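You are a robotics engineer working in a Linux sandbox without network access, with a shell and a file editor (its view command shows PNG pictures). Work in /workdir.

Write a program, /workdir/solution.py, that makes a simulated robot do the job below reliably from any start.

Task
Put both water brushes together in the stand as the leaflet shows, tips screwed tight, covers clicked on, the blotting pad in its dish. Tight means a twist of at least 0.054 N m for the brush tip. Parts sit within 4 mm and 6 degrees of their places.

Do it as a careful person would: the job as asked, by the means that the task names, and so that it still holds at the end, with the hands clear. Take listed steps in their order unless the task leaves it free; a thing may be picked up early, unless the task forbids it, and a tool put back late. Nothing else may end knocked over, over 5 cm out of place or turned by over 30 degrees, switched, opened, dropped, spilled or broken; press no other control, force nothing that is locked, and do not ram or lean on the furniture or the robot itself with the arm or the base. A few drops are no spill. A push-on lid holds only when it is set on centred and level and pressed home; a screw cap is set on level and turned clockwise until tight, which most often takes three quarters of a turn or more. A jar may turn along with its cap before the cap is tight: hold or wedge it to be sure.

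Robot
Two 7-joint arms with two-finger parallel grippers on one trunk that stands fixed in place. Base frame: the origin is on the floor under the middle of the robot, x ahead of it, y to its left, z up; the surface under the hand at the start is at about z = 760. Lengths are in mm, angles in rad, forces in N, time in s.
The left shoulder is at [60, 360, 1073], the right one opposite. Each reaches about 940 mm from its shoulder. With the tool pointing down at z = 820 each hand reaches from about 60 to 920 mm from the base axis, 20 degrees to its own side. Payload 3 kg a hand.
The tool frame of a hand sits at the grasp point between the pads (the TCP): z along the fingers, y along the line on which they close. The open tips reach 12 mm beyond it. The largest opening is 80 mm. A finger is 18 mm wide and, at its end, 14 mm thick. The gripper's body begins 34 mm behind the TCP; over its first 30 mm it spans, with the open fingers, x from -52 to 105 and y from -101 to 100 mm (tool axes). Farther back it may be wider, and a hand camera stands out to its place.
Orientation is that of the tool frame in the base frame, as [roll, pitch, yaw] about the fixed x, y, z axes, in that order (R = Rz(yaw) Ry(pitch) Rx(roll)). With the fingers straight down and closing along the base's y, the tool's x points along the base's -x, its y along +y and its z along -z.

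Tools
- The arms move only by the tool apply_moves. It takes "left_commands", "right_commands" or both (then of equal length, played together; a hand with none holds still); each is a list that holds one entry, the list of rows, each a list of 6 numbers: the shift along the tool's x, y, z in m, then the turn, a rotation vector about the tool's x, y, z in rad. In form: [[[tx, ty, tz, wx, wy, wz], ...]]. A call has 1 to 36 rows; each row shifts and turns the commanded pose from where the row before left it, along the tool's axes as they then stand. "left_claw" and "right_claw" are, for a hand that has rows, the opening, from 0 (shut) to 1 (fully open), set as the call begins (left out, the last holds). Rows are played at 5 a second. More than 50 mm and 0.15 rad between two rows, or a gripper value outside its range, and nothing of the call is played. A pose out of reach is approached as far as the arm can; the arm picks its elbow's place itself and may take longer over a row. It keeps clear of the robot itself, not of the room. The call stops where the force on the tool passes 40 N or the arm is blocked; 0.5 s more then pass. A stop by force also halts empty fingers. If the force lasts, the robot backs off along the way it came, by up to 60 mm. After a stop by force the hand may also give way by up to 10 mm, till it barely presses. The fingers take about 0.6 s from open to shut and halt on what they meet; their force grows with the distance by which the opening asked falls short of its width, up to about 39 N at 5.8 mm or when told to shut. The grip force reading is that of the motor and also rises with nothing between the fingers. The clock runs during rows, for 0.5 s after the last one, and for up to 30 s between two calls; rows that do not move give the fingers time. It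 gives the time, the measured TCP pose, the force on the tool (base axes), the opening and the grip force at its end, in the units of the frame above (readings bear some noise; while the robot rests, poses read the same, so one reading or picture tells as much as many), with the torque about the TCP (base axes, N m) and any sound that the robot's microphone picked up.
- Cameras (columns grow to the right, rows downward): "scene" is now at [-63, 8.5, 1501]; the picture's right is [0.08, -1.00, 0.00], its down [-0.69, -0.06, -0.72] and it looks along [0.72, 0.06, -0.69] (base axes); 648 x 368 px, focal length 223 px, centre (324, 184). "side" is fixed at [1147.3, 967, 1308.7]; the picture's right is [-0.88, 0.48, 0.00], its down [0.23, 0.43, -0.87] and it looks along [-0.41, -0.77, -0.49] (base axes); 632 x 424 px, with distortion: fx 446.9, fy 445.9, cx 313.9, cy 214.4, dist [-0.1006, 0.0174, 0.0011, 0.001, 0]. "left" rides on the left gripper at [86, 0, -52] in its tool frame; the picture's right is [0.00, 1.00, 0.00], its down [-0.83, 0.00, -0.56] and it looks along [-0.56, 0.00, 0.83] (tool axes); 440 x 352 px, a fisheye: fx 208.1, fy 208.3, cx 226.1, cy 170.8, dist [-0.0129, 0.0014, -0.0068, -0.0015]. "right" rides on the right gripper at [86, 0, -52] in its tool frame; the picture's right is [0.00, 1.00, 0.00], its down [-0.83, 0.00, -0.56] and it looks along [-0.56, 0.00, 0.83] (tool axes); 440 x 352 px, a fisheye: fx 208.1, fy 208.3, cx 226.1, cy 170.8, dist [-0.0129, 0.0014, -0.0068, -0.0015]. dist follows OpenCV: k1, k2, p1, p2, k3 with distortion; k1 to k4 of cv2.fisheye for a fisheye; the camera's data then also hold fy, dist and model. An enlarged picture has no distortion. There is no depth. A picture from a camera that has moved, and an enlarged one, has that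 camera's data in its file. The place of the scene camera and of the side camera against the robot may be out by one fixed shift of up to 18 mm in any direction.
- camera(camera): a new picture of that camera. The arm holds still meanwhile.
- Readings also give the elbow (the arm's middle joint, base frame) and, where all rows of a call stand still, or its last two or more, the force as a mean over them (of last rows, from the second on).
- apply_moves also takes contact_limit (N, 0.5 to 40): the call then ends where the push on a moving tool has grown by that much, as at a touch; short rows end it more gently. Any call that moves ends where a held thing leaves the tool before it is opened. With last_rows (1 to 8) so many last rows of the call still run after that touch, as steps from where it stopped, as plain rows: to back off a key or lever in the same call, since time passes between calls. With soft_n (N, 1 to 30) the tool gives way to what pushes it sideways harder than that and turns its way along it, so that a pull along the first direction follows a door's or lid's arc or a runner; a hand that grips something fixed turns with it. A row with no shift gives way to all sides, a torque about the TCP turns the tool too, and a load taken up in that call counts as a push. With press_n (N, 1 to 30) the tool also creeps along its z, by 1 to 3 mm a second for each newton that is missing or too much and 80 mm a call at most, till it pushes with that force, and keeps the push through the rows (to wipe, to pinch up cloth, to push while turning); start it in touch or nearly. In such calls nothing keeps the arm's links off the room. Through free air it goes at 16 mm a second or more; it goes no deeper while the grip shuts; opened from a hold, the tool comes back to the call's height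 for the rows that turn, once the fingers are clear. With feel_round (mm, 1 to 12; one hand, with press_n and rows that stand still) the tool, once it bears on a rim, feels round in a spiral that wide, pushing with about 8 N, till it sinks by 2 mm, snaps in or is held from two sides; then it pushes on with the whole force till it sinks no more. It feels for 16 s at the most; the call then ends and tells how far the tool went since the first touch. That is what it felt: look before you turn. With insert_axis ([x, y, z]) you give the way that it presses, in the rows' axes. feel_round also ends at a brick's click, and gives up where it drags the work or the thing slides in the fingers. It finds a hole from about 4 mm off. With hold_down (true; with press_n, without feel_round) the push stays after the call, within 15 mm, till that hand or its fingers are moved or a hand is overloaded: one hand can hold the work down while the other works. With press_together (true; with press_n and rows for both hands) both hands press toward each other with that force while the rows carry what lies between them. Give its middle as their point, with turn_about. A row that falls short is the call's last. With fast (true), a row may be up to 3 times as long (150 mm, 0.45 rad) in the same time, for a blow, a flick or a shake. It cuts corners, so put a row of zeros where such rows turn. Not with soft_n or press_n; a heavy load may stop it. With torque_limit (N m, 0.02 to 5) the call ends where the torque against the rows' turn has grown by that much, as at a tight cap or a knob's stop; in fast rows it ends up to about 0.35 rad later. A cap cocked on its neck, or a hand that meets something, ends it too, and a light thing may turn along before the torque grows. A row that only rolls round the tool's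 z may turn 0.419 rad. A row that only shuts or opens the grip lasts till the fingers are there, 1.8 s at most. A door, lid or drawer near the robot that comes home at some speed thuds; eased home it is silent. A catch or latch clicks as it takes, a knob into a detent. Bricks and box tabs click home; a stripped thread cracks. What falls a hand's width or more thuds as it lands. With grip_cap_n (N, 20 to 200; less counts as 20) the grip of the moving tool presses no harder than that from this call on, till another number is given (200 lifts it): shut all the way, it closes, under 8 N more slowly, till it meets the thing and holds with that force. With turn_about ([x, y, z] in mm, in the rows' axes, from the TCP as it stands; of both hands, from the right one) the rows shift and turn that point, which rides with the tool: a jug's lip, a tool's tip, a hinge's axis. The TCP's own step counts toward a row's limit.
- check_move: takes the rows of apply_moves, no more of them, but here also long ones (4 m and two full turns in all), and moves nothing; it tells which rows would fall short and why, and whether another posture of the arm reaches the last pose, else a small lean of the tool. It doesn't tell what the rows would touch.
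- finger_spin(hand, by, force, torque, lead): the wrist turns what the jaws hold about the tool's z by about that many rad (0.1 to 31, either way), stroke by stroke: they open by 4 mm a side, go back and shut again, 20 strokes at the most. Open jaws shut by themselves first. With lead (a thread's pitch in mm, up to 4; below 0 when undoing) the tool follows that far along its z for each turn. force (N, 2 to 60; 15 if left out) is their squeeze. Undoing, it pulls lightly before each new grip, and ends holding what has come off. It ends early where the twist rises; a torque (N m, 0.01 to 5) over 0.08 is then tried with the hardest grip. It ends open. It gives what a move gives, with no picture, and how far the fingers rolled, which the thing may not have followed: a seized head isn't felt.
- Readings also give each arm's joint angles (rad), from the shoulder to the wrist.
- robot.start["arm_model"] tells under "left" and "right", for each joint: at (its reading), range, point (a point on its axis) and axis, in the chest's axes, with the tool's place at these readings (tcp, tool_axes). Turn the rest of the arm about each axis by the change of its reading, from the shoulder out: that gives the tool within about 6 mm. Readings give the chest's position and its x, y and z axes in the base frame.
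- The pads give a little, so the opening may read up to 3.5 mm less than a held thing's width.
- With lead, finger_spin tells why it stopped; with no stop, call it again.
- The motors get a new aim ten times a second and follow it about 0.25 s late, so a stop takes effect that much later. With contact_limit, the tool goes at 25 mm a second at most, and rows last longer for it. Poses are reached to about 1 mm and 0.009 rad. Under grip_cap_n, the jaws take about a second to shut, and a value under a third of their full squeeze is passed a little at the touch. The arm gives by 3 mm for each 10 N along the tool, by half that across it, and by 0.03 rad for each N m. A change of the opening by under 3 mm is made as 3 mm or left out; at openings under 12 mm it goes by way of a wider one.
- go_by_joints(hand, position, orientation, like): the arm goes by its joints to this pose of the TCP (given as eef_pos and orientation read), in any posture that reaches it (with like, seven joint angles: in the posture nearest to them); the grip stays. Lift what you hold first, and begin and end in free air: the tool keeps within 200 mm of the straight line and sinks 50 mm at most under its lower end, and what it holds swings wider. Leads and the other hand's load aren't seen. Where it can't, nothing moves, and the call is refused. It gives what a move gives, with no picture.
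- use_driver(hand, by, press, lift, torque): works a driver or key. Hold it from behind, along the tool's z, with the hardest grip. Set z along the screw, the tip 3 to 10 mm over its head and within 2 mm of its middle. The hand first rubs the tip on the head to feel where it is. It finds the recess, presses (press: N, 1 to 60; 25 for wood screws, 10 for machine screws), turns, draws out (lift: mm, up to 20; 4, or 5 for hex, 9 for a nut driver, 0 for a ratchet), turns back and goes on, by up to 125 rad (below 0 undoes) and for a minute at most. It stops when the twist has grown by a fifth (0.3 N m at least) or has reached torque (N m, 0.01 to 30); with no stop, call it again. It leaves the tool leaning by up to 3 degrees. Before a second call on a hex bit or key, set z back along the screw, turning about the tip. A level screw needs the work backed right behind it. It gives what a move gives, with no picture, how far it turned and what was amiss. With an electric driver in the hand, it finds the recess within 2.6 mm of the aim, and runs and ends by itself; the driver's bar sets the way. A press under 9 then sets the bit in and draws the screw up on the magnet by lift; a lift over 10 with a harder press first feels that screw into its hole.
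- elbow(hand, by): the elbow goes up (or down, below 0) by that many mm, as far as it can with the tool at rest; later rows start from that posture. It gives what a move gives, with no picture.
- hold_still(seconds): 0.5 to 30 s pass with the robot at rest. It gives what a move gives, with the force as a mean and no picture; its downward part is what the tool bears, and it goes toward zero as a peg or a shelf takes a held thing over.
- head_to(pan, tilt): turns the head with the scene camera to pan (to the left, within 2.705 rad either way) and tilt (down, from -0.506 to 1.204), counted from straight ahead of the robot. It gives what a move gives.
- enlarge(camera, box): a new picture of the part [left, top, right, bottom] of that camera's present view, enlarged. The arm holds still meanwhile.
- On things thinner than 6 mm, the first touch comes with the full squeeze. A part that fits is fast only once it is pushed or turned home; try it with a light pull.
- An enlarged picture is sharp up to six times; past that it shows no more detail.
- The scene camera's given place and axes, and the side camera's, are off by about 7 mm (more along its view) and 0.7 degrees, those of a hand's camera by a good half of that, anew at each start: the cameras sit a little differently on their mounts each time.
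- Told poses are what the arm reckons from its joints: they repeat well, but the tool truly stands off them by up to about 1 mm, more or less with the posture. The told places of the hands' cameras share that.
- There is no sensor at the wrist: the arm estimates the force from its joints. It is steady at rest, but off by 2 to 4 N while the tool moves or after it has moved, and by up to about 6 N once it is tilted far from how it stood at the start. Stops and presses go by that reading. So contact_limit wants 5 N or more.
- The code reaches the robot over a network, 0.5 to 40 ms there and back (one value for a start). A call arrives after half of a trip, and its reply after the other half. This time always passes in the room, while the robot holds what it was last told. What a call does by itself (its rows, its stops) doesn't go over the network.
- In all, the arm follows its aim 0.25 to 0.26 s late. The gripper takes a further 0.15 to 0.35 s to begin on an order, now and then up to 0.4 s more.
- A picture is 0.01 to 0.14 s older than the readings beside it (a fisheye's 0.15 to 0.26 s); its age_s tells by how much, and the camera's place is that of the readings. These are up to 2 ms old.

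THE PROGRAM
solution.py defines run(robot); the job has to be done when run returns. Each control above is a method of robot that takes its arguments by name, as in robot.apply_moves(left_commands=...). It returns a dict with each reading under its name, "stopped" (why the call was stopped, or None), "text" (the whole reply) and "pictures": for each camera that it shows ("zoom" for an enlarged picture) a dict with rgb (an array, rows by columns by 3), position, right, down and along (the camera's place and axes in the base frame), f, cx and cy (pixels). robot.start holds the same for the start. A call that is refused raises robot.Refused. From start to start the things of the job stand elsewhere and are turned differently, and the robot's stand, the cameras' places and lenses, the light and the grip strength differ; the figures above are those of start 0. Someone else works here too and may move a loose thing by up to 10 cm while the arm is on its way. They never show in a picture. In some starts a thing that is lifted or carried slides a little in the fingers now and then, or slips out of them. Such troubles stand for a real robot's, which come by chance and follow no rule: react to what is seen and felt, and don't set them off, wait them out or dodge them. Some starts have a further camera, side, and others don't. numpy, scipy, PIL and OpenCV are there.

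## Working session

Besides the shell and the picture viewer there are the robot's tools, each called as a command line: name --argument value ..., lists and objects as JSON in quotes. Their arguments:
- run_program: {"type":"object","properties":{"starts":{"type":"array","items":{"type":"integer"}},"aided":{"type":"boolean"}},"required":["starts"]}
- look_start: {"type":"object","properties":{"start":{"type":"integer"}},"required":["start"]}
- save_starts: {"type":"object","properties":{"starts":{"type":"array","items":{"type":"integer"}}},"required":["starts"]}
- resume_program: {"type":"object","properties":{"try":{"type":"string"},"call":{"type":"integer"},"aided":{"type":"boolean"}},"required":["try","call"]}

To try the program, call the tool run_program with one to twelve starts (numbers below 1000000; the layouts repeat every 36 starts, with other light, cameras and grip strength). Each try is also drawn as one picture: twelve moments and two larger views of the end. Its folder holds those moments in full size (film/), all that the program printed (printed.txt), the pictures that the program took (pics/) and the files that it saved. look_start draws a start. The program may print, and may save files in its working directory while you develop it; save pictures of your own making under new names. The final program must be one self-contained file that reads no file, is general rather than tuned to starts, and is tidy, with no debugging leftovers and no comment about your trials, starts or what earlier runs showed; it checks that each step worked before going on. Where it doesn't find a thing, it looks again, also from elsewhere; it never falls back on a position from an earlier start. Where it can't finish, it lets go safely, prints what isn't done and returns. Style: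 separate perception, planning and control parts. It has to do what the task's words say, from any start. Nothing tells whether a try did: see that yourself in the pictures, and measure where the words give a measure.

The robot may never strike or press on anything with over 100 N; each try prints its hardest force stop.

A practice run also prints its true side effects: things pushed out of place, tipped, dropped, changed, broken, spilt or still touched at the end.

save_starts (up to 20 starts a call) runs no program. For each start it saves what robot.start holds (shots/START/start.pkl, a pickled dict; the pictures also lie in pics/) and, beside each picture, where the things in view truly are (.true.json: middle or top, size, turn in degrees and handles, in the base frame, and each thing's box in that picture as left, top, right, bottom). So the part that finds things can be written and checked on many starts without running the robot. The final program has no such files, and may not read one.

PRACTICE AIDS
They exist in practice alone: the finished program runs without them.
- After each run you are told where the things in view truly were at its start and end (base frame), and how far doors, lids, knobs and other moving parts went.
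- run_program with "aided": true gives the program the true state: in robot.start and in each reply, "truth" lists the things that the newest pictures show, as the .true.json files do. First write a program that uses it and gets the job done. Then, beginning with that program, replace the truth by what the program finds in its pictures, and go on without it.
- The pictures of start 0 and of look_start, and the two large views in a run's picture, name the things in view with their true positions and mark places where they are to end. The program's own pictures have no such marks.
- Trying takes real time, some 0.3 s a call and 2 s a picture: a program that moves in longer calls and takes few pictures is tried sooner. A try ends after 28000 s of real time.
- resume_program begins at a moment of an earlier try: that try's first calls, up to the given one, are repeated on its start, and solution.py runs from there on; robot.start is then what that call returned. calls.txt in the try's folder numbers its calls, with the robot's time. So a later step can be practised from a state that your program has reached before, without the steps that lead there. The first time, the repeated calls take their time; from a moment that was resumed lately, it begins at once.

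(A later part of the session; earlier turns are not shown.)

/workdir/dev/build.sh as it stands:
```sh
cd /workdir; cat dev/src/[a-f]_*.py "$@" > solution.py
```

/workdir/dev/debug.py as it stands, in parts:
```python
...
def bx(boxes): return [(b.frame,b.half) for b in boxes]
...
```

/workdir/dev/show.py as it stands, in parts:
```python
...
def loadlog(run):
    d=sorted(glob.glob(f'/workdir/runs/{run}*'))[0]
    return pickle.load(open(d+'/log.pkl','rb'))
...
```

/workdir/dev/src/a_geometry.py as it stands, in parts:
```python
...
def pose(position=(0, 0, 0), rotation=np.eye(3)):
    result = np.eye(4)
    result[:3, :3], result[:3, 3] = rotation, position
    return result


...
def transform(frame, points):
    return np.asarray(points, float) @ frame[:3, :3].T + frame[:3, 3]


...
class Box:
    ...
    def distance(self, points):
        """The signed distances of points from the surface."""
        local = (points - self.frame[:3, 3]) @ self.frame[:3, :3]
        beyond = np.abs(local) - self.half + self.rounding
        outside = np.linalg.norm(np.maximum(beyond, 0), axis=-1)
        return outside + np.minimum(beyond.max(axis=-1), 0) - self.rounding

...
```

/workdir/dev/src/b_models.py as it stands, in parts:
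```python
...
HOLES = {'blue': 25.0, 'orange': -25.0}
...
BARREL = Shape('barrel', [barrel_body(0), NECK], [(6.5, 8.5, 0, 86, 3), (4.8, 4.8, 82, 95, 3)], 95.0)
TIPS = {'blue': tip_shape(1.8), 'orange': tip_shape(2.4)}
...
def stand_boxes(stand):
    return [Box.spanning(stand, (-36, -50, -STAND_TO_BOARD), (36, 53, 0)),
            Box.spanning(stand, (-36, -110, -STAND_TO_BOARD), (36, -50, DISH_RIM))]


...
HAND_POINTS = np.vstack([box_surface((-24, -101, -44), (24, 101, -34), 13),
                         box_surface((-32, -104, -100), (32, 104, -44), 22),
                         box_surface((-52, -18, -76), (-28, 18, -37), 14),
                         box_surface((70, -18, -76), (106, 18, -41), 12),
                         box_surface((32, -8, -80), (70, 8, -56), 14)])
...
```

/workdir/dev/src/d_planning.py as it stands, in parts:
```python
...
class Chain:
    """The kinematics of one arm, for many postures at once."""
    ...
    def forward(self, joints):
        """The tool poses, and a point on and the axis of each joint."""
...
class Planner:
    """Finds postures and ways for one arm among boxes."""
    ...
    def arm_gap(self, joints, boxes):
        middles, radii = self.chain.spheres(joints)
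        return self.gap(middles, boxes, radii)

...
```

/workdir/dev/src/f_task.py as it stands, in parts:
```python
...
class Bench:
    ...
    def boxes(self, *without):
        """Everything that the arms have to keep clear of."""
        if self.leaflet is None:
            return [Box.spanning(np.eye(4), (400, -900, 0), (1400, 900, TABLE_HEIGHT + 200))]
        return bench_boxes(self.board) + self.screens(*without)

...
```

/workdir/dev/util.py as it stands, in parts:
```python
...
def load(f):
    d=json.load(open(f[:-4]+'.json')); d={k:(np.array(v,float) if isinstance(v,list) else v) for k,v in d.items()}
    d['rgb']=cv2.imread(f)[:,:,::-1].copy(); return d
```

```bash
cd /workdir; grep -v -e measure_lying -e ' stand ' -e 'spot missing \[\]' runs/022_start0/printed.txt | head -n 125 | cut -c1-210
```

```text
[23 32s] calibrate left [ 1.21 -2.69  3.92] [ 0.25  0.06 -0.11] [1.01 0.99 1.  ] 
[39 58s] calibrate right [ 3.07  1.08 -5.5 ] [-0.46 -0.1  -0.18] [0.99 1.   1.02] 
[63 104s] choose_grasp magenta pad left seating=True off [ 0.    1.25 26.11] toolz [-0.   -0.21 -0.98] open 54 cost 1.0 q [ 0.55  0.86 -0.38  1.53  0.59  0.61 -0.64] 
[67 112s]  fit take magenta pad [789.79 183.73 775.83] hd 167 tilt 1.3 sup 0.93 cov 0.94 d [-0.01 -0.14 -1.05] [1.5  0.02 0.45]  true [-0.79 -0.73  1.17] yaw 61.0 tilt 0
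[73 122s] take magenta pad left w 39.4 F 22.0 
[76 129s] post_watcher right [ 600.1 -166.7  913.4] q [ 0.21  0.24  0.02  2.33  2.02  0.7  -0.94] 
[86 136s]  fit look_in_hand magenta pad [731.   -20.98 815.  ] hd -93 tilt 7.0 sup 0.67 cov 0.90 d [ 0.87  0.46 -2.43] [0.38 7.01 0.21]  true [-1.   -1.02  0.  ] yaw 0.0 tilt 5
[91 139s]  fit look_in_hand magenta pad [730.34 -21.5  817.34] hd 144 tilt 0.1 sup 0.67 cov 0.91 d [-0.18 -0.15  0.18] [0.09 0.14 0.18]  true [-1.34 -1.5  -0.34] yaw 0.0 tilt 2
[97 149s] lower True left [-0.53  0.03  0.66] F [-0.7  1.4  0.6] q [ 0.5   0.98 -0.04  1.28  0.48  0.78 -1.41] 
[99 153s] let_go magenta pad  
[112 174s] choose_grasp blue barrel left seating=True off [ 1.94 -0.   50.48] toolz [-0.97 -0.   -0.24] open 27 cost 0.2 q [ 0.67  0.87 -0.57  1.56  0.86  0.93 -1.86] 
[116 181s]  fit take blue barrel [740.25 181.33 780.5 ] hd 90 tilt 89.4 sup 0.94 cov 0.93 d [ 0.27 -0.15  0.8 ] [0.01 0.35 0.  ]  true [-0.25 -2.33 -0.5 ] yaw -180.0 tilt 90
[123 192s] take blue barrel left w 16.3 F 39.3 
[126 202s] post_watcher right [748.6 -40.5 944.4] q [ 0.05  0.81  0.3   1.35  0.78  1.05 -0.73] 
[136 210s]  fit look_in_hand blue barrel [730.55  81.25 868.49] hd -29 tilt 0.3 sup 0.76 cov 0.74 d [-0.32  0.06 -0.12] [-0.01 -0.26  0.  ]  true [-0.55 -1.25 -0.49] yaw 90.0 tilt 1
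[142 221s] lower True left [0.52 0.05 0.92] F [-0.7 -2.1  0.5] q [ 0.91  0.86 -0.48  1.78 -2.42  0.68 -0.07] 
[144 225s] let_go blue barrel  
[162 260s] choose_grasp orange barrel right seating=True off [ 1.94  0.   50.48] toolz [-0.97 -0.   -0.24] open 27 cost 0.2 q [ 0.28  0.82  0.02  1.49  0.32  0.83 -1.49] 
[166 268s]  fit take orange barrel [ 739.96 -120.48  780.85] hd -90 tilt 89.6 sup 0.94 cov 0.94 d [0.31 0.53 0.39] [0.03 0.45 0.  ]  true [ 0.04  0.48 -0.85] yaw 0.0 tilt 90
[170 276s] take orange barrel right w 16.3 F 39.2 
[174 286s] post_watcher left [769.4 132.6 969.9] q [ 0.24  0.88 -0.17  1.07  0.82  1.48 -2.38] 
[184 293s]  fit look_in_hand orange barrel [730.44  29.26 869.23] hd -7 tilt 0.5 sup 0.79 cov 0.90 d [-0.55  0.15 -0.43] [ 0.11 -0.3   0.  ]  true [-0.44  0.74 -0.23] yaw 91.0 tilt 1
[190 304s] lower True left [ 0.11 -0.16  0.57] F [-0.1  2.5  2.5] q [ 0.53  0.9   0.11  1.6  -2.32  0.89 -0.53] 
[192 308s] let_go orange barrel  
[204 328s] choose_grasp blue tip none 
[204 328s] choose_grasp blue tip right seating=False off [ 7.82  3.97 13.65] toolz [-0.82 -0.42 -0.38] open 43 cost 9.8 q [ 0.22  0.56 -0.04  2.02  1.28  0.79  0.8 ] 
[208 342s]  fit take blue tip [ 646.62 -179.13  770.7 ] hd -58 tilt 102.3 sup 0.74 cov 0.94 d [-0.11  0.18  0.7 ] [0.24 0.26 0.  ]  true [-0.62  0.13  0.3 ] yaw -100.0 tilt 103
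[214 352s] take blue tip right w 14.7 F 39.7 
[216 354s] REFUSED go_by_joints was refused: it found no way there; nothing moved {'hand': 'right', 'position': [653.4146100144038, -5.752065605636895, 827.9697895585332], 'like': [0.47578582727055857, 0.681021
[218 355s] REFUSED go_by_joints was refused: it found no way there; nothing moved {'hand': 'right', 'position': [653.4146100144038, -5.752065605636895, 827.9697895585332], 'like': [0.47578582727055857, 0.681021
[219 355s] REFUSED go_by_joints was refused: it found no way there; nothing moved {'hand': 'right', 'position': [653.4146100144038, -5.752065605636895, 827.9697895585332], 'like': [0.2516093616284295, 0.7023017
[221 356s] REFUSED go_by_joints was refused: it found no way there; nothing moved {'hand': 'right', 'position': [653.4146100144038, -5.752065605636895, 827.9697895585332], 'like': [0.2516093616284295, 0.7023017
[222 356s] REFUSED go_by_joints was refused: it found no way there; nothing moved {'hand': 'right', 'position': [653.4146100144038, -5.752065605636895, 827.9697895585332], 'like': [0.7143662771810744, 0.6980247
[224 357s] REFUSED go_by_joints was refused: it found no way there; nothing moved {'hand': 'right', 'position': [653.4146100144038, -5.752065605636895, 827.9697895585332], 'like': [0.7143662771810744, 0.6980247
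[225 357s] REFUSED go_by_joints was refused: it found no way there; nothing moved {'hand': 'right', 'position': [653.3683652485162, 9.247863108247975, 827.9697895585332], 'like': [0.49305450401005346, 0.6964884
[227 358s] REFUSED go_by_joints was refused: it found no way there; nothing moved {'hand': 'right', 'position': [653.3683652485162, 9.247863108247975, 827.9697895585332], 'like': [0.49305450401005346, 0.6964884
[228 358s] REFUSED go_by_joints was refused: it found no way there; nothing moved {'hand': 'right', 'position': [653.3683652485162, 9.247863108247975, 827.9697895585332], 'like': [0.27290249478156864, 0.7192657
[230 359s] REFUSED go_by_joints was refused: it found no way there; nothing moved {'hand': 'right', 'position': [653.3683652485162, 9.247863108247975, 827.9697895585332], 'like': [0.27290249478156864, 0.7192657
[231 359s] REFUSED go_by_joints was refused: it found no way there; nothing moved {'hand': 'right', 'position': [653.3683652485162, 9.247863108247975, 827.9697895585332], 'like': [0.7121438605365941, 0.70909765
[233 360s] REFUSED go_by_joints was refused: it found no way there; nothing moved {'hand': 'right', 'position': [653.3683652485162, 9.247863108247975, 827.9697895585332], 'like': [0.7121438605365941, 0.70909765
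[234 360s] REFUSED go_by_joints was refused: it found no way there; nothing moved {'hand': 'right', 'position': [653.4608547802916, -20.751994319521778, 827.9697895585332], 'like': [0.4576450838921184, 0.666588
[235 360s] REFUSED go_by_joints was refused: it found no way there; nothing moved {'hand': 'right', 'position': [641.2587671802419, -27.7435930103659, 897.9668166732861], 'like': [0.42629567076171704, 0.4825650
[236 360s] REFUSED go_by_joints was refused: it found no way there; nothing moved {'hand': 'right', 'position': [653.4608547802916, -20.751994319521778, 827.9697895585332], 'like': [0.23054104954903215, 0.68627
[237 360s] REFUSED go_by_joints was refused: it found no way there; nothing moved {'hand': 'right', 'position': [641.2860725564828, -27.728974467561997, 897.9887993824511], 'like': [0.18791380125085108, 0.50453
[238 360s] REFUSED go_by_joints was refused: it found no way there; nothing moved {'hand': 'right', 'position': [653.4608547802916, -20.751994319521778, 827.9697895585332], 'like': [0.684637813248539, 0.6833284
[239 360s] REFUSED go_by_joints was refused: it found no way there; nothing moved {'hand': 'right', 'position': [641.2339565588388, -27.760485253000283, 897.9640656101656], 'like': [0.6476285531113245, 0.488033
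[240 360s] REFUSED go_by_joints was refused: it found no way there; nothing moved {'hand': 'right', 'position': [653.3221204826285, 24.24779182213285, 827.9697895585332], 'like': [0.5095428357729272, 0.71303169
[242 362s] REFUSED go_by_joints was refused: it found no way there; nothing moved {'hand': 'right', 'position': [653.3221204826285, 24.24779182213285, 827.9697895585332], 'like': [0.5095428357729272, 0.71303169
[243 362s] REFUSED go_by_joints was refused: it found no way there; nothing moved {'hand': 'right', 'position': [653.3221204826285, 24.24779182213285, 827.9697895585332], 'like': [0.29317702943919066, 0.7374320
[244 362s] REFUSED go_by_joints was refused: it found no way there; nothing moved {'hand': 'right', 'position': [641.5535267155949, 16.6021124861483, 897.9940613127353], 'like': [0.2428291057137374, 0.561277382
[245 362s] REFUSED go_by_joints was refused: it found no way there; nothing moved {'hand': 'right', 'position': [641.5174871108702, 16.587083237867148, 897.9655293663467], 'like': [0.6959586576592479, 0.5354599
[246 362s] REFUSED go_by_joints was refused: it found no way there; nothing moved {'hand': 'right', 'position': [641.5174871108702, 16.587083237867148, 897.9655293663467], 'like': [0.6959586576592479, 0.5354599
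[247 362s] REFUSED go_by_joints was refused: it found no way there; nothing moved {'hand': 'right', 'position': [653.2758757167409, 39.247720536017724, 827.9697895585332], 'like': [0.5253422812786447, 0.7306966
[248 362s] REFUSED go_by_joints was refused: it found no way there; nothing moved {'hand': 'right', 'position': [641.6271321706079, 31.390188015094665, 897.9768037185509], 'like': [0.48334369796246696, 0.552799
[249 362s] REFUSED go_by_joints was refused: it found no way there; nothing moved {'hand': 'right', 'position': [653.2758757167409, 39.247720536017724, 827.9697895585332], 'like': [0.31298536139730065, 0.756748
[250 362s] REFUSED go_by_joints was refused: it found no way there; nothing moved {'hand': 'right', 'position': [641.6447447929681, 31.392940149236622, 897.9943374283296], 'like': [0.26119468772118826, 0.582305
[251 362s] REFUSED go_by_joints was refused: it found no way there; nothing moved {'hand': 'right', 'position': [653.2758757167409, 39.247720536017724, 827.9697895585332], 'like': [0.7389624377281195, 0.7395972
[252 362s] REFUSED go_by_joints was refused: it found no way there; nothing moved {'hand': 'right', 'position': [641.6106300238066, 31.383092157388617, 897.9657384748851], 'like': [0.6981696150387456, 0.5525127
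[253 362s] REFUSED go_by_joints was refused: it found no way there; nothing moved {'hand': 'right', 'position': [651.6845850127404, 3.7583545741639313, 827.9697895585332], 'like': [0.62851531760183, 0.710163113
[255 365s] REFUSED go_by_joints was refused: it found no way there; nothing moved {'hand': 'right', 'position': [651.6845850127404, 3.7583545741639313, 827.9697895585332], 'like': [0.62851531760183, 0.710163113
[256 365s] REFUSED go_by_joints was refused: it found no way there; nothing moved {'hand': 'right', 'position': [651.6845850127404, 3.7583545741639313, 827.9697895585332], 'like': [0.39703105041185005, 0.733862
[258 367s] REFUSED go_by_joints was refused: it found no way there; nothing moved {'hand': 'right', 'position': [651.6845850127404, 3.7583545741639313, 827.9697895585332], 'like': [0.39703105041185005, 0.733862
[259 367s] REFUSED go_by_joints was refused: it found no way there; nothing moved {'hand': 'right', 'position': [651.6845850127404, 3.7583545741639313, 827.9697895585332], 'like': [0.8425517726310163, 0.7246797
[260 367s] REFUSED go_by_joints was refused: it found no way there; nothing moved {'hand': 'right', 'position': [639.7057779858237, -3.5814878959531598, 897.9688612185853], 'like': [0.8447224609431572, 0.547870
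[266 380s] lay_down  
[276 397s] choose_grasp blue tip right seating=True off [ 6.95  0.02 10.85] toolz [-0.99 -0.   -0.12] open 26 cost 1.0 q [ 0.56  0.69 -0.02  1.83 -0.01  0.33  0.05] 
[281 408s]  fit take blue tip [644.86  -5.24 771.58] hd -151 tilt 100.8 sup 0.81 cov 0.88 d [ 0.42 -0.8   0.66] [ 0.2  -0.86 -0.01]  true [-0.86  0.24  0.42] yaw -101.0 tilt 101
[285 416s] take blue tip right w 15.2 F 38.4 
[287 423s] post_watcher left [ 723.5  192.4 1024.9] q [-0.31  0.47  0.47  1.71  0.64  0.99 -1.23] 
[290 425s]  fit measure_seat blue barrel [731.33  79.87 821.38] hd 20 tilt 0.1 sup 0.63 cov 0.92 d [ 1.34 -0.02  0.  ] [-0.04  0.11  2.27]  true [-1.33  0.13 -0.38] yaw 90.0 tilt 0
[292 426s]  fit measure_seat blue barrel [731.06  80.6  821.38] hd 125 tilt 0.2 sup 0.82 cov 0.84 d [ 0.92  0.78 -0.  ] [-0.14 -0.09  0.68]  true [-1.06 -0.6  -0.38] yaw 90.0 tilt 0
[297 430s]  fit look_in_hand blue tip [731.52  80.21 920.09] hd 179 tilt 3.5 sup 0.54 cov 0.77 d [-1.37 -0.25  0.45] [ 0.13  3.72 -0.02]  true [-0.52 -0.21 -0.09] yaw 168.0 tilt 1
[302 434s]  fit look_in_hand blue tip [731.21  79.85 919.09] hd 16 tilt 3.3 sup 0.69 cov 0.79 d [ 0.95  0.31 -0.8 ] [ 0.74 -2.92 -0.01]  true [-0.21  0.15 -0.09] yaw 168.0 tilt 3
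[307 438s]  fit look_in_hand blue tip [731.01  79.56 920.16] hd -107 tilt 0.2 sup 0.66 cov 0.78 d [-0.14  0.17  0.39] [-0.14  0.22  0.01]  true [-1.01  0.44 -0.16] yaw 168.0 tilt 0
[313 446s] lower True left [ 0.12  0.23 -0.02] F [-2.1  1.6  8.2] q [ 0.68  0.88  0.03  1.54 -2.24  0.93 -0.55] 
[315 451s] let_go blue tip  
[319 463s] reach_over left q [ 0.38  0.68  0.02  1.4  -0.02  1.07 -1.16] 
[321 464s]  fit see_seated blue tip [730.89  81.65 892.93] hd 104 tilt 0.2 sup 0.74 cov 0.85 d [0.83 1.69 0.05] [-0.18 -0.04 -0.  ]  true [ 0.11 -0.65  0.07] yaw 168.0 tilt 0
[327 502s] spin (6.283, False) [730.7  81.5 889.3] F [-2.6 -0.8 -1.7] q7 -1.115 
[328 532s] spin (6.283, False) [730.6  82.  888.9] F [ 0.1 -1.3 -0.8] q7 -1.087 
[329 561s] spin (6.283, False) [730.6  80.9 888. ] F [-1.   0.3 -0.8] q7 -1.075 
[330 574s] STOP finger_spin the twist at the wrist rose to the torque asked for
[330 574s] spin (0.209, True) [730.6  81.4 888. ] F [ 0.  -1.7 -1. ] q7 -1.574 
[331 588s] STOP finger_spin the twist at the wrist rose to the torque asked for
[331 588s] spin (0.576, True) [731.5  81.5 888.1] F [ 0.8 -2.6 -2.3] q7 -2.258 
[332 608s] STOP finger_spin the twist at the wrist rose to the torque asked for
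[332 608s] spin (0.733, True) [730.9  82.3 886.9] F [ 1.3 -1.3 -2.1] q7 -2.272 
[333 620s] STOP finger_spin the twist at the wrist rose to the torque asked for
[333 620s] spin (0.035, True) [731.   82.5 886.9] F [ 0.1 -1.6 -2.1] q7 -2.457 
[347 643s] choose_grasp orange tip right seating=True off [ 5.46 -0.    9.33] toolz [-0.99  0.    0.12] open 26 cost 1.6 q [ 0.3   1.07 -0.05  0.99  0.05  1.25 -3.15] 
[351 649s]  fit take orange tip [ 795.09 -152.92  770.58] hd 15 tilt 106.8 sup 0.78 cov 0.99 d [ 0.52 -0.14  0.2 ] [-0.06 -0.05  0.  ]  true [-1.09 -0.08 -0.58] yaw 46.0 tilt 108
[358 660s] take orange tip right w 15.2 F 39.1 
[361 669s] post_watcher left [ 688.4  130.1 1026.9] q [-0.13  0.29  0.44  1.98  0.83  0.6  -1.2 ] 
[364 671s]  fit measure_seat orange barrel [731.02  29.81 821.38] hd 64 tilt 0.2 sup 0.75 cov 0.60 d [ 0.85 -0.01  0.  ] [-0.14  0.06 -1.09]  true [-1.02  0.19 -0.38] yaw 90.0 tilt 0
[366 672s]  fit measure_seat orange barrel [730.35  30.89 821.38] hd -94 tilt 0.1 sup 0.84 cov 0.96 d [0.13 0.89 0.  ] [ 0.12 -0.01 -0.36]  true [-0.35 -0.89 -0.38] yaw 90.0 tilt 0
[371 676s]  fit look_in_hand orange tip [732.13  29.23 918.59] hd 3 tilt 0.5 sup 0.63 cov 0.89 d [-0.69  0.22 -1.12] [ 0.07 -0.59  0.  ]  true [-1.13  0.77  0.41] yaw 170.0 tilt 1
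[375 683s] lower True left [ 0.41  0.11 -0.34] F [-1.2  3.4  6.7] q [ 0.64  0.89  0.04  1.68 -2.46  1.27 -0.37] 
[377 687s] let_go orange tip  
[382 700s] reach_over left q [ 0.43  0.76  0.05  1.26 -0.04  1.12 -1.1 ] 
[384 701s]  fit see_seated orange tip [730.04  31.29 893.36] hd 127 tilt 0.9 sup 0.65 cov 0.93 d [-0.05  1.2   0.48] [-0.75 -0.56 -0.  ]  true [-0.04 -1.29 -0.36] yaw 170.0 tilt 0
[387 735s] spin (6.283, False) [729.8  31.2 889.5] F [1.3 0.  0.3] q7 -1.061 
[388 765s] spin (6.283, False) [730.   32.3 888.7] F [-1.  -0.1 -0.9] q7 -1.044 
[389 802s] STOP finger_spin the twist at the wrist rose to the torque asked for
[389 802s] spin (5.655, True) [730.2  31.9 887. ] F [ 0.6 -2.6 -4.1] q7 -1.066 
[390 814s] STOP finger_spin the twist at the wrist rose to the torque asked for
[390 814s] spin (0.035, True) [730.5  31.9 887.2] F [-0.5 -0.5 -1.6] q7 -1.269 
[406 840s] choose_grasp blue cover none 
[406 840s] choose_grasp blue cover left seating=False off [ 5.33  0.04 24.63] toolz [-0.97 -0.01  0.25] open 42 cost 6.5 q [ 0.69  0.88 -0.64  1.63  0.56  0.78 -1.8 ] 
[411 851s]  fit take blue cover [746.48 268.03 770.76] hd 49 tilt 98.1 sup 0.98 cov 0.89 d [ 0.5  -0.32  0.1 ] [0.27 0.26 0.  ]  true [-0.48 -1.03 -0.76] yaw 135.0 tilt 98
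[415 859s] take blue cover left w 14.1 F 39.1 
[421 871s] lay_down  
[432 888s] choose_grasp blue cover none 
[432 888s] choose_grasp blue cover right seating=False off [ 6.  0. 24.] toolz [-1. -0.  0.] open 56 cost 4.0 q [ 0.55  0.73 -0.01  1.65  0.    0.76  0.39] cpu 4.5
[437 904s]  fit take blue cover [643.91  -2.51 773.97] hd 99 tilt 90.3 sup 0.95 cov 0.96 d [ 0.18 -0.41  0.1 ] [-0.2  -0.11  0.  ]  true [0.09 0.51 0.03] yaw 9.0 tilt 90
[442 913s] take blue cover right w 47.3 F 38.6 
[447 924s] lay_down  
[458 941s] choose_grasp blue cover right seating=True off [ 6.95  0.   26.85] toolz [-0.99 -0.   -0.12] open 25 cost 1.3 q [ 0.59  0.72 -0.    1.68 -0.16  0.7   1.23] 
[464 955s]  fit take blue cover [641.78   9.42 774.14] hd 150 tilt 89.7 sup 0.98 cov 0.97 d [ 0.87 -0.82  0.41] [ 0.34 -0.19 -0.  ]  true [ 0.22 -0.42 -1.14] yaw 59.0 tilt 90
[471 966s] take blue cover right w 14.1 F 39.5 
[473 974s] post_watcher left [ 723.4  190.5 1069.9] q [-0.35  0.43  0.52  1.67  0.61  1.05 -1.17] 
[476 976s]  fit measure_seat blue brush [731.72  85.28 845.38] hd 126 tilt 0.2 sup 0.34 cov 0.63 d [1.6  5.44 0.  ] [-0.15 -0.11 -0.05]  
[478 977s]  fit measure_seat blue brush [734.04  87.24 845.38] hd -168 tilt 0.2 sup 0.62 cov 0.83 d [3.87 7.28 0.  ] [ 0.04 -0.23  3.83]  
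[483 981s]  fit look_in_hand blue cover [729.96  84.89 965.82] hd 51 tilt 0.1 sup 0.57 cov 0.78 d [1.28 0.41 3.16] [ 0.21 -0.17  0.  ]  true [ 2.04  0.11 -3.82] yaw -167.0 tilt 2
[488 985s]  fit look_in_hand blue cover [732.49  86.   959.13] hd 176 tilt 1.3 sup 0.61 cov 0.82 d [-0.65 -0.42 -3.59] [0.02 1.31 0.  ]  true [ 1.51 -0.   -0.13] yaw -167.0 tilt 2
[493 988s]  fit look_in_hand blue cover [732.07  85.13 963.74] hd 0 tilt 2.4 sup 0.62 cov 0.80 d [-0.79 -0.02  1.21] [-0.12 -2.65 -0.  ]  true [ 0.93 -0.13 -1.74] yaw -167.0 tilt 3
```

View /workdir/runs/022_start0/film.png

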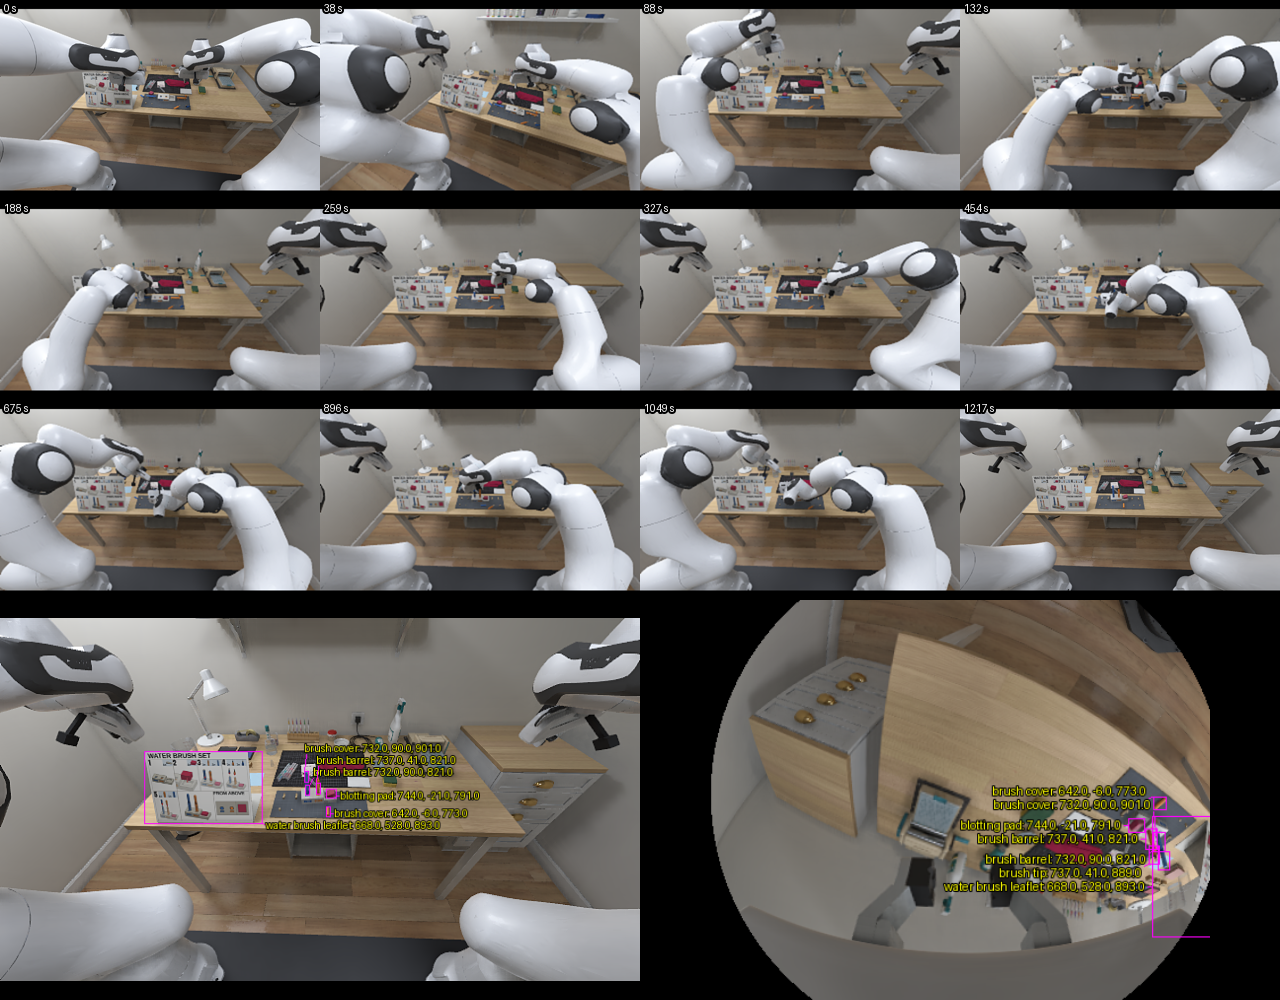

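```bash
cd /workdir; sed -n 415,480p runs/022_start0/calls.txt | cut -c1-250; cat > /tmp/a.py <<'EOF'
import sys; sys.argv=['x']; __name__='x'
exec(open('/workdir/dev/show.py').read())
L,V=loadlog('022')
for e in L:
    if e.get('truth') and e['views'] and max(e['views'])>380 and max(e['views'])<530:
        print(e['views'],e.get('who',e['what']),[(t['name'][:9],t['centre'],t.get('yaw')) for t in e['truth'] if t['name'] in('brush stand','blotting pad')])
EOF
python3 /tmp/a.py
```

```text
415 928.3 s enlarge
416 931.8 s go_by_joints
417 932.8 s hold_still
418 932.8 s enlarge
419 934.8 s go_by_joints
420 939.8 s go_by_joints
421 940.9 s hold_still
422 940.9 s enlarge
423 945.3 s apply_moves
424 949.1 s go_by_joints
425 952.7 s go_by_joints
426 953.7 s go_by_joints
427 954.7 s hold_still
428 954.7 s enlarge
429 956.0 s apply_moves
430 957.1 s apply_moves
431 958.3 s apply_moves
432 959.4 s apply_moves
433 962.1 s apply_moves
434 964.3 s apply_moves
435 966.0 s apply_moves
436 971.6 s go_by_joints
437 973.8 s go_by_joints
438 975.0 s apply_moves
439 976.0 s hold_still
440 976.0 s enlarge
441 977.3 s hold_still
442 977.3 s enlarge
443 979.3 s apply_moves
444 980.3 s hold_still
445 980.4 s enlarge
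446 981.4 s hold_still
447 981.4 s enlarge
448 982.8 s apply_moves
449 983.8 s hold_still
450 983.8 s enlarge
451 984.9 s hold_still
452 984.9 s enlarge
453 986.2 s apply_moves
454 987.3 s hold_still
455 987.3 s enlarge
456 988.3 s hold_still
457 988.4 s enlarge
458 989.7 s apply_moves
459 990.9 s apply_moves
460 992.0 s apply_moves
461 993.1 s apply_moves
462 994.9 s apply_moves
463 996.2 s apply_moves
464 998.1 s apply_moves
465 999.2 s hold_still
466 999.2 s enlarge
467 1000.5 s hold_still
468 1000.5 s enlarge
469 1002.5 s apply_moves
470 1003.6 s apply_moves
471 1004.7 s hold_still
472 1004.7 s enlarge
473 1005.7 s hold_still
474 1005.8 s enlarge
475 1007.1 s apply_moves
476 1008.1 s hold_still
477 1008.2 s enlarge
478 1009.2 s hold_still
479 1009.2 s enlarge
480 1010.6 s apply_moves
[384] see_seated [('blotting ', [730.0, -23.0, 785.0], 1.0), ('brush sta', [730.0, 27.0, 783.0], -90.0)]
[398] spot [('blotting ', [730.0, -23.0, 785.0], 1.0)]
[402, 406] measure_lying [('blotting ', [730.0, -23.0, 785.0], 1.0), ('brush sta', [730.0, 27.0, 783.0], -90.0)]
[402, 406] measure_lying [('blotting ', [730.0, -23.0, 785.0], 1.0), ('brush sta', [730.0, 27.0, 783.0], -90.0)]
[411] take [('blotting ', [730.0, -23.0, 785.0], 1.0), ('brush sta', [730.0, 27.0, 783.0], -90.0)]
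[426] spot [('blotting ', [730.0, -23.0, 785.0], 1.0)]
[429, 432] measure_lying [('blotting ', [730.0, -23.0, 785.0], 1.0), ('brush sta', [730.0, 27.0, 783.0], -90.0)]
[429, 432] measure_lying [('blotting ', [730.0, -23.0, 785.0], 1.0), ('brush sta', [730.0, 27.0, 783.0], -90.0)]
[437] take [('blotting ', [730.0, -23.0, 785.0], 1.0), ('brush sta', [730.0, 27.0, 783.0], -90.0)]
[451] spot [('blotting ', [730.0, -23.0, 785.0], 1.0)]
[454, 458] measure_lying [('blotting ', [730.0, -23.0, 785.0], 1.0), ('brush sta', [730.0, 27.0, 783.0], -90.0)]
[454, 458] measure_lying [('blotting ', [730.0, -23.0, 785.0], 1.0), ('brush sta', [730.0, 27.0, 783.0], -90.0)]
[464] take [('blotting ', [730.0, -23.0, 785.0], 1.0), ('brush sta', [730.0, 27.0, 783.0], -90.0)]
[476] measure_seat [('blotting ', [744.0, -21.0, 791.0], 5.0), ('brush sta', [738.0, 38.0, 783.0], -84.0)]
[478] measure_seat [('blotting ', [744.0, -21.0, 791.0], 5.0), ('brush sta', [738.0, 38.0, 783.0], -84.0)]
[481, 483] look_in_hand [('blotting ', [744.0, -21.0, 791.0], 5.0), ('brush sta', [738.0, 38.0, 783.0], -84.0)]
[486, 488] look_in_hand [('blotting ', [744.0, -21.0, 791.0], 5.0), ('brush sta', [738.0, 38.0, 783.0], -84.0)]
[491, 493] look_in_hand [('blotting ', [744.0, -21.0, 791.0], 5.0), ('brush sta', [738.0, 38.0, 783.0], -84.0)]
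[502] measure_seat [('blotting ', [744.0, -21.0, 791.0], 5.0), ('brush sta', [738.0, 38.0, 783.0], -84.0)]
[504] measure_seat [('blotting ', [744.0, -21.0, 791.0], 5.0), ('brush sta', [738.0, 38.0, 783.0], -84.0)]
[508, 510] look_in_hand [('blotting ', [744.0, -21.0, 791.0], 5.0), ('brush sta', [738.0, 38.0, 783.0], -84.0)]
[513, 515] look_in_hand [('blotting ', [744.0, -21.0, 791.0], 5.0), ('brush sta', [738.0, 38.0, 783.0], -84.0)]
[524] measure_seat [('blotting ', [744.0, -21.0, 791.0], 5.0), ('brush sta', [738.0, 38.0, 783.0], -84.0)]
[526] measure_seat [('blotting ', [744.0, -21.0, 791.0], 5.0), ('brush sta', [738.0, 38.0, 783.0], -84.0)]
```

```bash
cd /workdir; cat > solution.py <<'EOF'
import pickle
def run(robot):
    s=robot.start
    for k in s:
        if 'joint' in k or 'eef' in k or 'orient' in k or 'force' in k: print(k,s[k])
    r=robot.camera(camera='scene')
    print([(t['name'],t.get('centre'),t.get('yaw')) for t in r['truth'] if t['name'].startswith(('brush','blot'))])
EOF
```

```text
(no output)
```

resume_program --try "022_start0" --call 435 --aided true

```text
start 0: the program ran to its end; ended at 942 s after 1 calls; force stops 0; side effects: wb blue cover is still touched; picture: runs/023_start0/film.png
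truly, at the start (base frame, mm): blotting pad middle [789.0, 183.0, 777.0], turned 61.0 degrees; brush barrel middle [740.0, 180.0, 780.0], turned -180.0 degrees; brush barrel middle [740.0, -120.0, 780.0], turned 0.0 degrees; brush tip middle [646.0, -179.0, 771.0], turned -100.0 degrees; brush cover middle [746.0, 266.0, 770.0], turned 135.0 degrees; brush tip middle [794.0, -154.0, 770.0], turned 19.0 degrees; brush cover middle [620.0, -64.0, 773.0], turned 37.0 degrees; brush stand middle [730.0, 27.0, 783.0], turned -90.0 degrees; project board middle [700.0, 30.0, 770.0], turned -90.0 degrees; blank white card middle [867.0, -166.0, 765.0], its own corners [[825.0, -222.0, 765.0], [907.0, -223.0, 765.0], [909.0, -110.0, 765.0], [827.0, -109.0, 765.0]], 100% lying open; sponge middle [880.0, -325.0, 776.0]; water brush middle [864.0, 81.0, 772.0], turned 146.0 degrees; water brush leaflet middle [668.0, 528.0, 893.0], turned -89.0 degrees; terry cloth middle [994.0, -68.0, 772.0], its own corners [[1006.0, 27.0, 768.0], [979.0, -119.0, 768.0], [981.0, -202.0, 772.0], [955.0, 9.0, 781.0]], 52% lying open; ink mixing dish middle [1005.0, -285.0, 773.0], turned -90.0 degrees; brush head middle [920.0, 122.0, 772.0], turned 150.0 degrees
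truly, at the end (base frame, mm): blotting pad middle [730.0, -23.0, 785.0], turned 1.0 degrees; brush barrel middle [730.0, 80.0, 821.0], turned 94.0 degrees; brush barrel middle [730.0, 30.0, 821.0], turned 93.0 degrees; brush tip middle [730.0, 80.0, 889.0], turned 175.0 degrees; brush cover middle [641.0, 10.0, 819.0], turned -120.0 degrees; brush tip middle [730.0, 30.0, 889.0], turned 172.0 degrees; brush cover middle [620.0, -64.0, 773.0], turned 39.0 degrees; project board middle [700.0, 30.0, 770.0], turned -90.0 degrees; brush stand middle [730.0, 27.0, 783.0], turned -90.0 degrees; water brush middle [864.0, 81.0, 772.0], turned 146.0 degrees; blank white card middle [867.0, -166.0, 765.0], its own corners [[825.0, -222.0, 765.0], [907.0, -223.0, 765.0], [909.0, -110.0, 765.0], [827.0, -109.0, 765.0]], 100% lying open; brush head middle [920.0, 122.0, 772.0], turned 150.0 degrees; pen cap middle [896.0, 200.0, 771.0], turned -103.0 degrees; pen cap middle [906.0, 211.0, 771.0], turned 74.0 degrees; pen cap middle [886.0, 246.0, 771.0], turned -105.0 degrees; flamingo card middle [969.0, 102.0, 765.0], its own corners [[907.0, 135.0, 765.0], [918.0, 54.0, 765.0], [1030.0, 69.0, 765.0], [1019.0, 150.0, 765.0]], 100% lying open
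left_eef_pos [514.2, 579.4, 1198.5]
left_orientation [2.929, 0.204, 2.77]
left_wrist_force [-1.0, -1.4, -0.1]
left_mean force [-0.94, -1.39, -0.1]
left_gripper_force 0.1
left_joint angles [-0.414, -0.353, -0.031, 2.203, -0.014, 0.997, -0.791]
right_eef_pos [639.1, 10.9, 826.0]
right_orientation [3.138, 0.126, 2.625]
right_wrist_force [-1.7, -0.2, 1.4]
right_mean force [-1.43, -0.06, 1.07]
right_gripper_force 39.0
right_joint angles [0.599, 0.716, -0.016, 1.691, -0.159, 0.681, 1.225]
right joints allow a turn about the tool's z of [1.396, -5.236]
[('blotting pad', [730.0, -23.0, 785.0], 1.0), ('brush barrel', [730.0, 80.0, 821.0], 94.0), ('brush barrel', [730.0, 30.0, 821.0], 93.0), ('brush tip', [730.0, 80.0, 889.0], 175.0), ('brush cover', [641.0, 10.0, 819.0], -120.0), ('brush tip', [730.0, 30.0, 889.0], 172.0), ('brush cover', [620.0, -64.0, 773.0], 39.0), ('brush stand', [730.0, 27.0, 783.0], -90.0), ('brush head', [920.0, 122.0, 772.0], 150.0)]
```

resume_program --try "022_start0" --call 436 --aided true

```text
start 0: the program ran to its end; ended at 948 s after 1 calls; force stops 0; side effects: wb blue cover is still touched; picture: runs/024_start0/film.png
truly, at the start (base frame, mm): blotting pad middle [789.0, 183.0, 777.0], turned 61.0 degrees; brush barrel middle [740.0, 180.0, 780.0], turned -180.0 degrees; brush barrel middle [740.0, -120.0, 780.0], turned 0.0 degrees; brush tip middle [646.0, -179.0, 771.0], turned -100.0 degrees; brush cover middle [746.0, 266.0, 770.0], turned 135.0 degrees; brush tip middle [794.0, -154.0, 770.0], turned 19.0 degrees; brush cover middle [620.0, -64.0, 773.0], turned 37.0 degrees; brush stand middle [730.0, 27.0, 783.0], turned -90.0 degrees; project board middle [700.0, 30.0, 770.0], turned -90.0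 degrees; blank white card middle [867.0, -166.0, 765.0], its own corners [[825.0, -222.0, 765.0], [907.0, -223.0, 765.0], [909.0, -110.0, 765.0], [827.0, -109.0, 765.0]], 100% lying open; sponge middle [880.0, -325.0, 776.0]; water brush middle [864.0, 81.0, 772.0], turned 146.0 degrees; water brush leaflet middle [668.0, 528.0, 893.0], turned -89.0 degrees; terry cloth middle [994.0, -68.0, 772.0], its own corners [[1006.0, 27.0, 768.0], [979.0, -119.0, 768.0], [981.0, -202.0, 772.0], [955.0, 9.0, 781.0]], 52% lying open; ink mixing dish middle [1005.0, -285.0, 773.0], turned -90.0 degrees; brush head middle [920.0, 122.0, 772.0], turned 150.0 degrees
truly, at the end (base frame, mm): blotting pad middle [737.0, -13.0, 791.0], turned 1.0 degrees; brush barrel middle [731.0, 98.0, 821.0], turned 94.0 degrees; brush barrel middle [734.0, 48.0, 821.0], turned 94.0 degrees; brush tip middle [731.0, 98.0, 889.0], turned 174.0 degrees; brush cover middle [640.0, 116.0, 979.0], turned 134.0 degrees; brush tip middle [734.0, 48.0, 889.0], turned 173.0 degrees; brush cover middle [620.0, -64.0, 773.0], turned 39.0 degrees; brush stand middle [735.0, 45.0, 783.0], turned -86.0 degrees; project board middle [700.0, 30.0, 770.0], turned -90.0 degrees; water brush middle [864.0, 81.0, 772.0], turned 146.0 degrees; pen cap middle [896.0, 200.0, 771.0], turned -103.0 degrees; brush head middle [920.0, 122.0, 772.0], turned 150.0 degrees; pen cap middle [886.0, 246.0, 771.0], turned -105.0 degrees; pen cap middle [903.0, 254.0, 771.0], turned 72.0 degrees; water brush leaflet middle [668.0, 528.0, 893.0], turned -89.0 degrees; melon brush pen middle [949.0, 186.0, 770.0], turned -103.0 degrees
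left_eef_pos [514.4, 579.2, 1198.5]
left_orientation [2.929, 0.204, 2.77]
left_wrist_force [-0.4, -1.3, -0.8]
left_gripper_force 0.0
left_joint angles [-0.414, -0.353, -0.031, 2.203, -0.014, 0.997, -0.791]
right_eef_pos [633.2, 116.4, 981.3]
right_orientation [-3.122, -1.442, -0.021]
right_wrist_force [0.1, 3.0, 0.1]
right_gripper_force 39.6
right_joint angles [0.745, 0.569, 0.113, 1.81, -2.08, 1.028, -0.689]
[('blotting pad', [737.0, -13.0, 791.0], 1.0), ('brush barrel', [731.0, 98.0, 821.0], 94.0), ('brush barrel', [734.0, 48.0, 821.0], 94.0), ('brush tip', [731.0, 98.0, 889.0], 174.0), ('brush cover', [640.0, 116.0, 979.0], 134.0), ('brush tip', [734.0, 48.0, 889.0], 173.0), ('brush cover', [620.0, -64.0, 773.0], 39.0), ('brush stand', [735.0, 45.0, 783.0], -86.0), ('brush head', [920.0, 122.0, 772.0], 150.0)]
```

```bash
cd /workdir; sh dev/build.sh dev/debug.py; cat > /tmp/a.py <<'EOF'
import sys; sys.argv=['x']; __name__='x'
exec(open('/workdir/dev/show.py').read())
st=pickle.load(open('/workdir/shots/0/start.pkl','rb'))
chest=pose(st['chest position'],np.array(st['chest axes']).T)
P=Planner(Chain(st['arm_model']['right'],chest))
a=np.array([0.599, 0.716, -0.016, 1.691, -0.159, 0.681, 1.225]); b=np.array([0.745, 0.569, 0.113, 1.81, -2.08, 1.028, -0.689])
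stand=pose((730.1,54.9,800)); boxes=stand_boxes(stand)
for c in HOLES:
    boxes+=BARREL.boxes(stand@pose((0,HOLES[c],-26)))+TIPS[c].boxes(stand@pose((0,HOLES[c],60)))
print(P.chain.forward(a)[0][0][:3,3],P.chain.forward(b)[0][0][:3,3])
for s in np.linspace(0,1,21):
    q=a+s*(b-a); T=P.chain.forward(q)[0][0]
    H=transform(T,HAND_POINTS); d=np.min([bx.distance(H) for bx in boxes],axis=0); k=d.argmin()
    print(f'{s:.2f}',T[:3,3],T[:3,2],f'hand {d.min():.1f} at',HAND_POINTS[k],H[k],f'arm {P.arm_gap(q,boxes):.1f}')
EOF
python3 /tmp/a.py
```

```text
[639.53  10.76 826.21] [633.65 116.03 981.91]
0.00 [639.53  10.76 826.21] [ 0.11 -0.06 -0.99] hand 9.1 at [-32. 104. -44.] [713.64  88.07 874.25] arm 40.0
0.05 [635.49  11.2  827.94] [ 0.14 -0.11 -0.98] hand 33.6 at [-32. 104. -44.] [694.05 103.5  870.68] arm 40.0
0.10 [632.25  11.47 830.2 ] [ 0.17 -0.16 -0.97] hand 42.7 at [-52.  18. -37.] [679.36  27.45 874.04] arm 40.0
0.15 [629.83  11.7  833.03] [ 0.21 -0.2  -0.96] hand 49.4 at [-52.   6. -37.] [672.82  27.14 877.99] arm 40.0
0.20 [628.2   12.03 836.47] [ 0.26 -0.24 -0.94] hand 53.3 at [-52. -18. -37.] [671.16  15.47 886.87] arm 40.0
0.25 [627.33  12.6  840.58] [ 0.3  -0.28 -0.91] hand 55.8 at [-52. -18. -37.] [668.49  27.47 890.4 ] arm 40.0
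0.30 [627.17  13.53 845.37] [ 0.36 -0.31 -0.88] hand 60.4 at [-52. -18. -37.] [664.78  39.37 893.49] arm 40.0
0.35 [627.65  14.97 850.87] [ 0.41 -0.33 -0.85] hand 60.7 at [-32.  -83.2 -44. ] [678.56  -2.89 934.36] arm 40.0
0.40 [628.66  17.03 857.1 ] [ 0.47 -0.35 -0.81] hand 54.5 at [-24.   -88.38 -34.  ] [683.66   3.33 936.67] arm 40.0
0.45 [630.12  19.81 864.07] [ 0.53 -0.36 -0.77] hand 50.5 at [ -24. -101.  -34.] [694.14  18.72 952.57] arm 40.0
0.50 [631.89  23.44 871.77] [ 0.59 -0.36 -0.72] hand 56.1 at [ -24. -101.  -34.] [693.94  41.39 959.86] arm 40.0
0.55 [633.84  27.99 880.19] [ 0.64 -0.36 -0.68] hand 63.0 at [-24.   -88.38 -34.  ] [681.94  64.19 957.11] arm 40.0
0.60 [635.82  33.52 889.31] [ 0.7  -0.35 -0.62] hand 68.1 at [-24.   -88.38 -34.  ] [676.99  84.76 961.57] arm 40.0
0.65 [637.68  40.11 899.1 ] [ 0.75 -0.33 -0.57] hand 78.9 at [-24.   -88.38 -34.  ] [670.16 104.7  964.79] arm 40.0
0.70 [639.27  47.78 909.52] [ 0.81 -0.3  -0.51] hand 91.8 at [-12.   -75.75 -34.  ] [655.31 107.46 966.26] arm 40.0
0.75 [640.4   56.56 920.52] [ 0.85 -0.27 -0.45] hand 103.8 at [-12.   -63.12 -34.  ] [641.2  116.09 962.23] arm 40.0
0.80 [640.93  66.42 932.04] [ 0.89 -0.23 -0.39] hand 114.2 at [  0.   -37.88 -34.  ] [625.79 103.88 963.01] arm 40.0
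0.85 [640.67  77.36 944.02] [ 0.93 -0.18 -0.32] hand 123.0 at [-12.   -12.62 -34.  ] [610.25  99.87 949.25] arm 40.0
0.90 [639.47  89.32 956.38] [ 0.96 -0.13 -0.26] hand 129.5 at [-12.   0. -34.] [604.37  97.2  953.99] arm 40.0
0.95 [637.18 102.24 969.04] [ 0.98 -0.07 -0.19] hand 134.0 at [-24.    25.25 -34.  ] [597.15  83.25 948.86] arm 40.0
1.00 [633.65 116.03 981.91] [ 0.99 -0.   -0.13] hand 138.4 at [-24.    37.88 -34.  ] [596.68  78.39 962.33] arm 40.0
```

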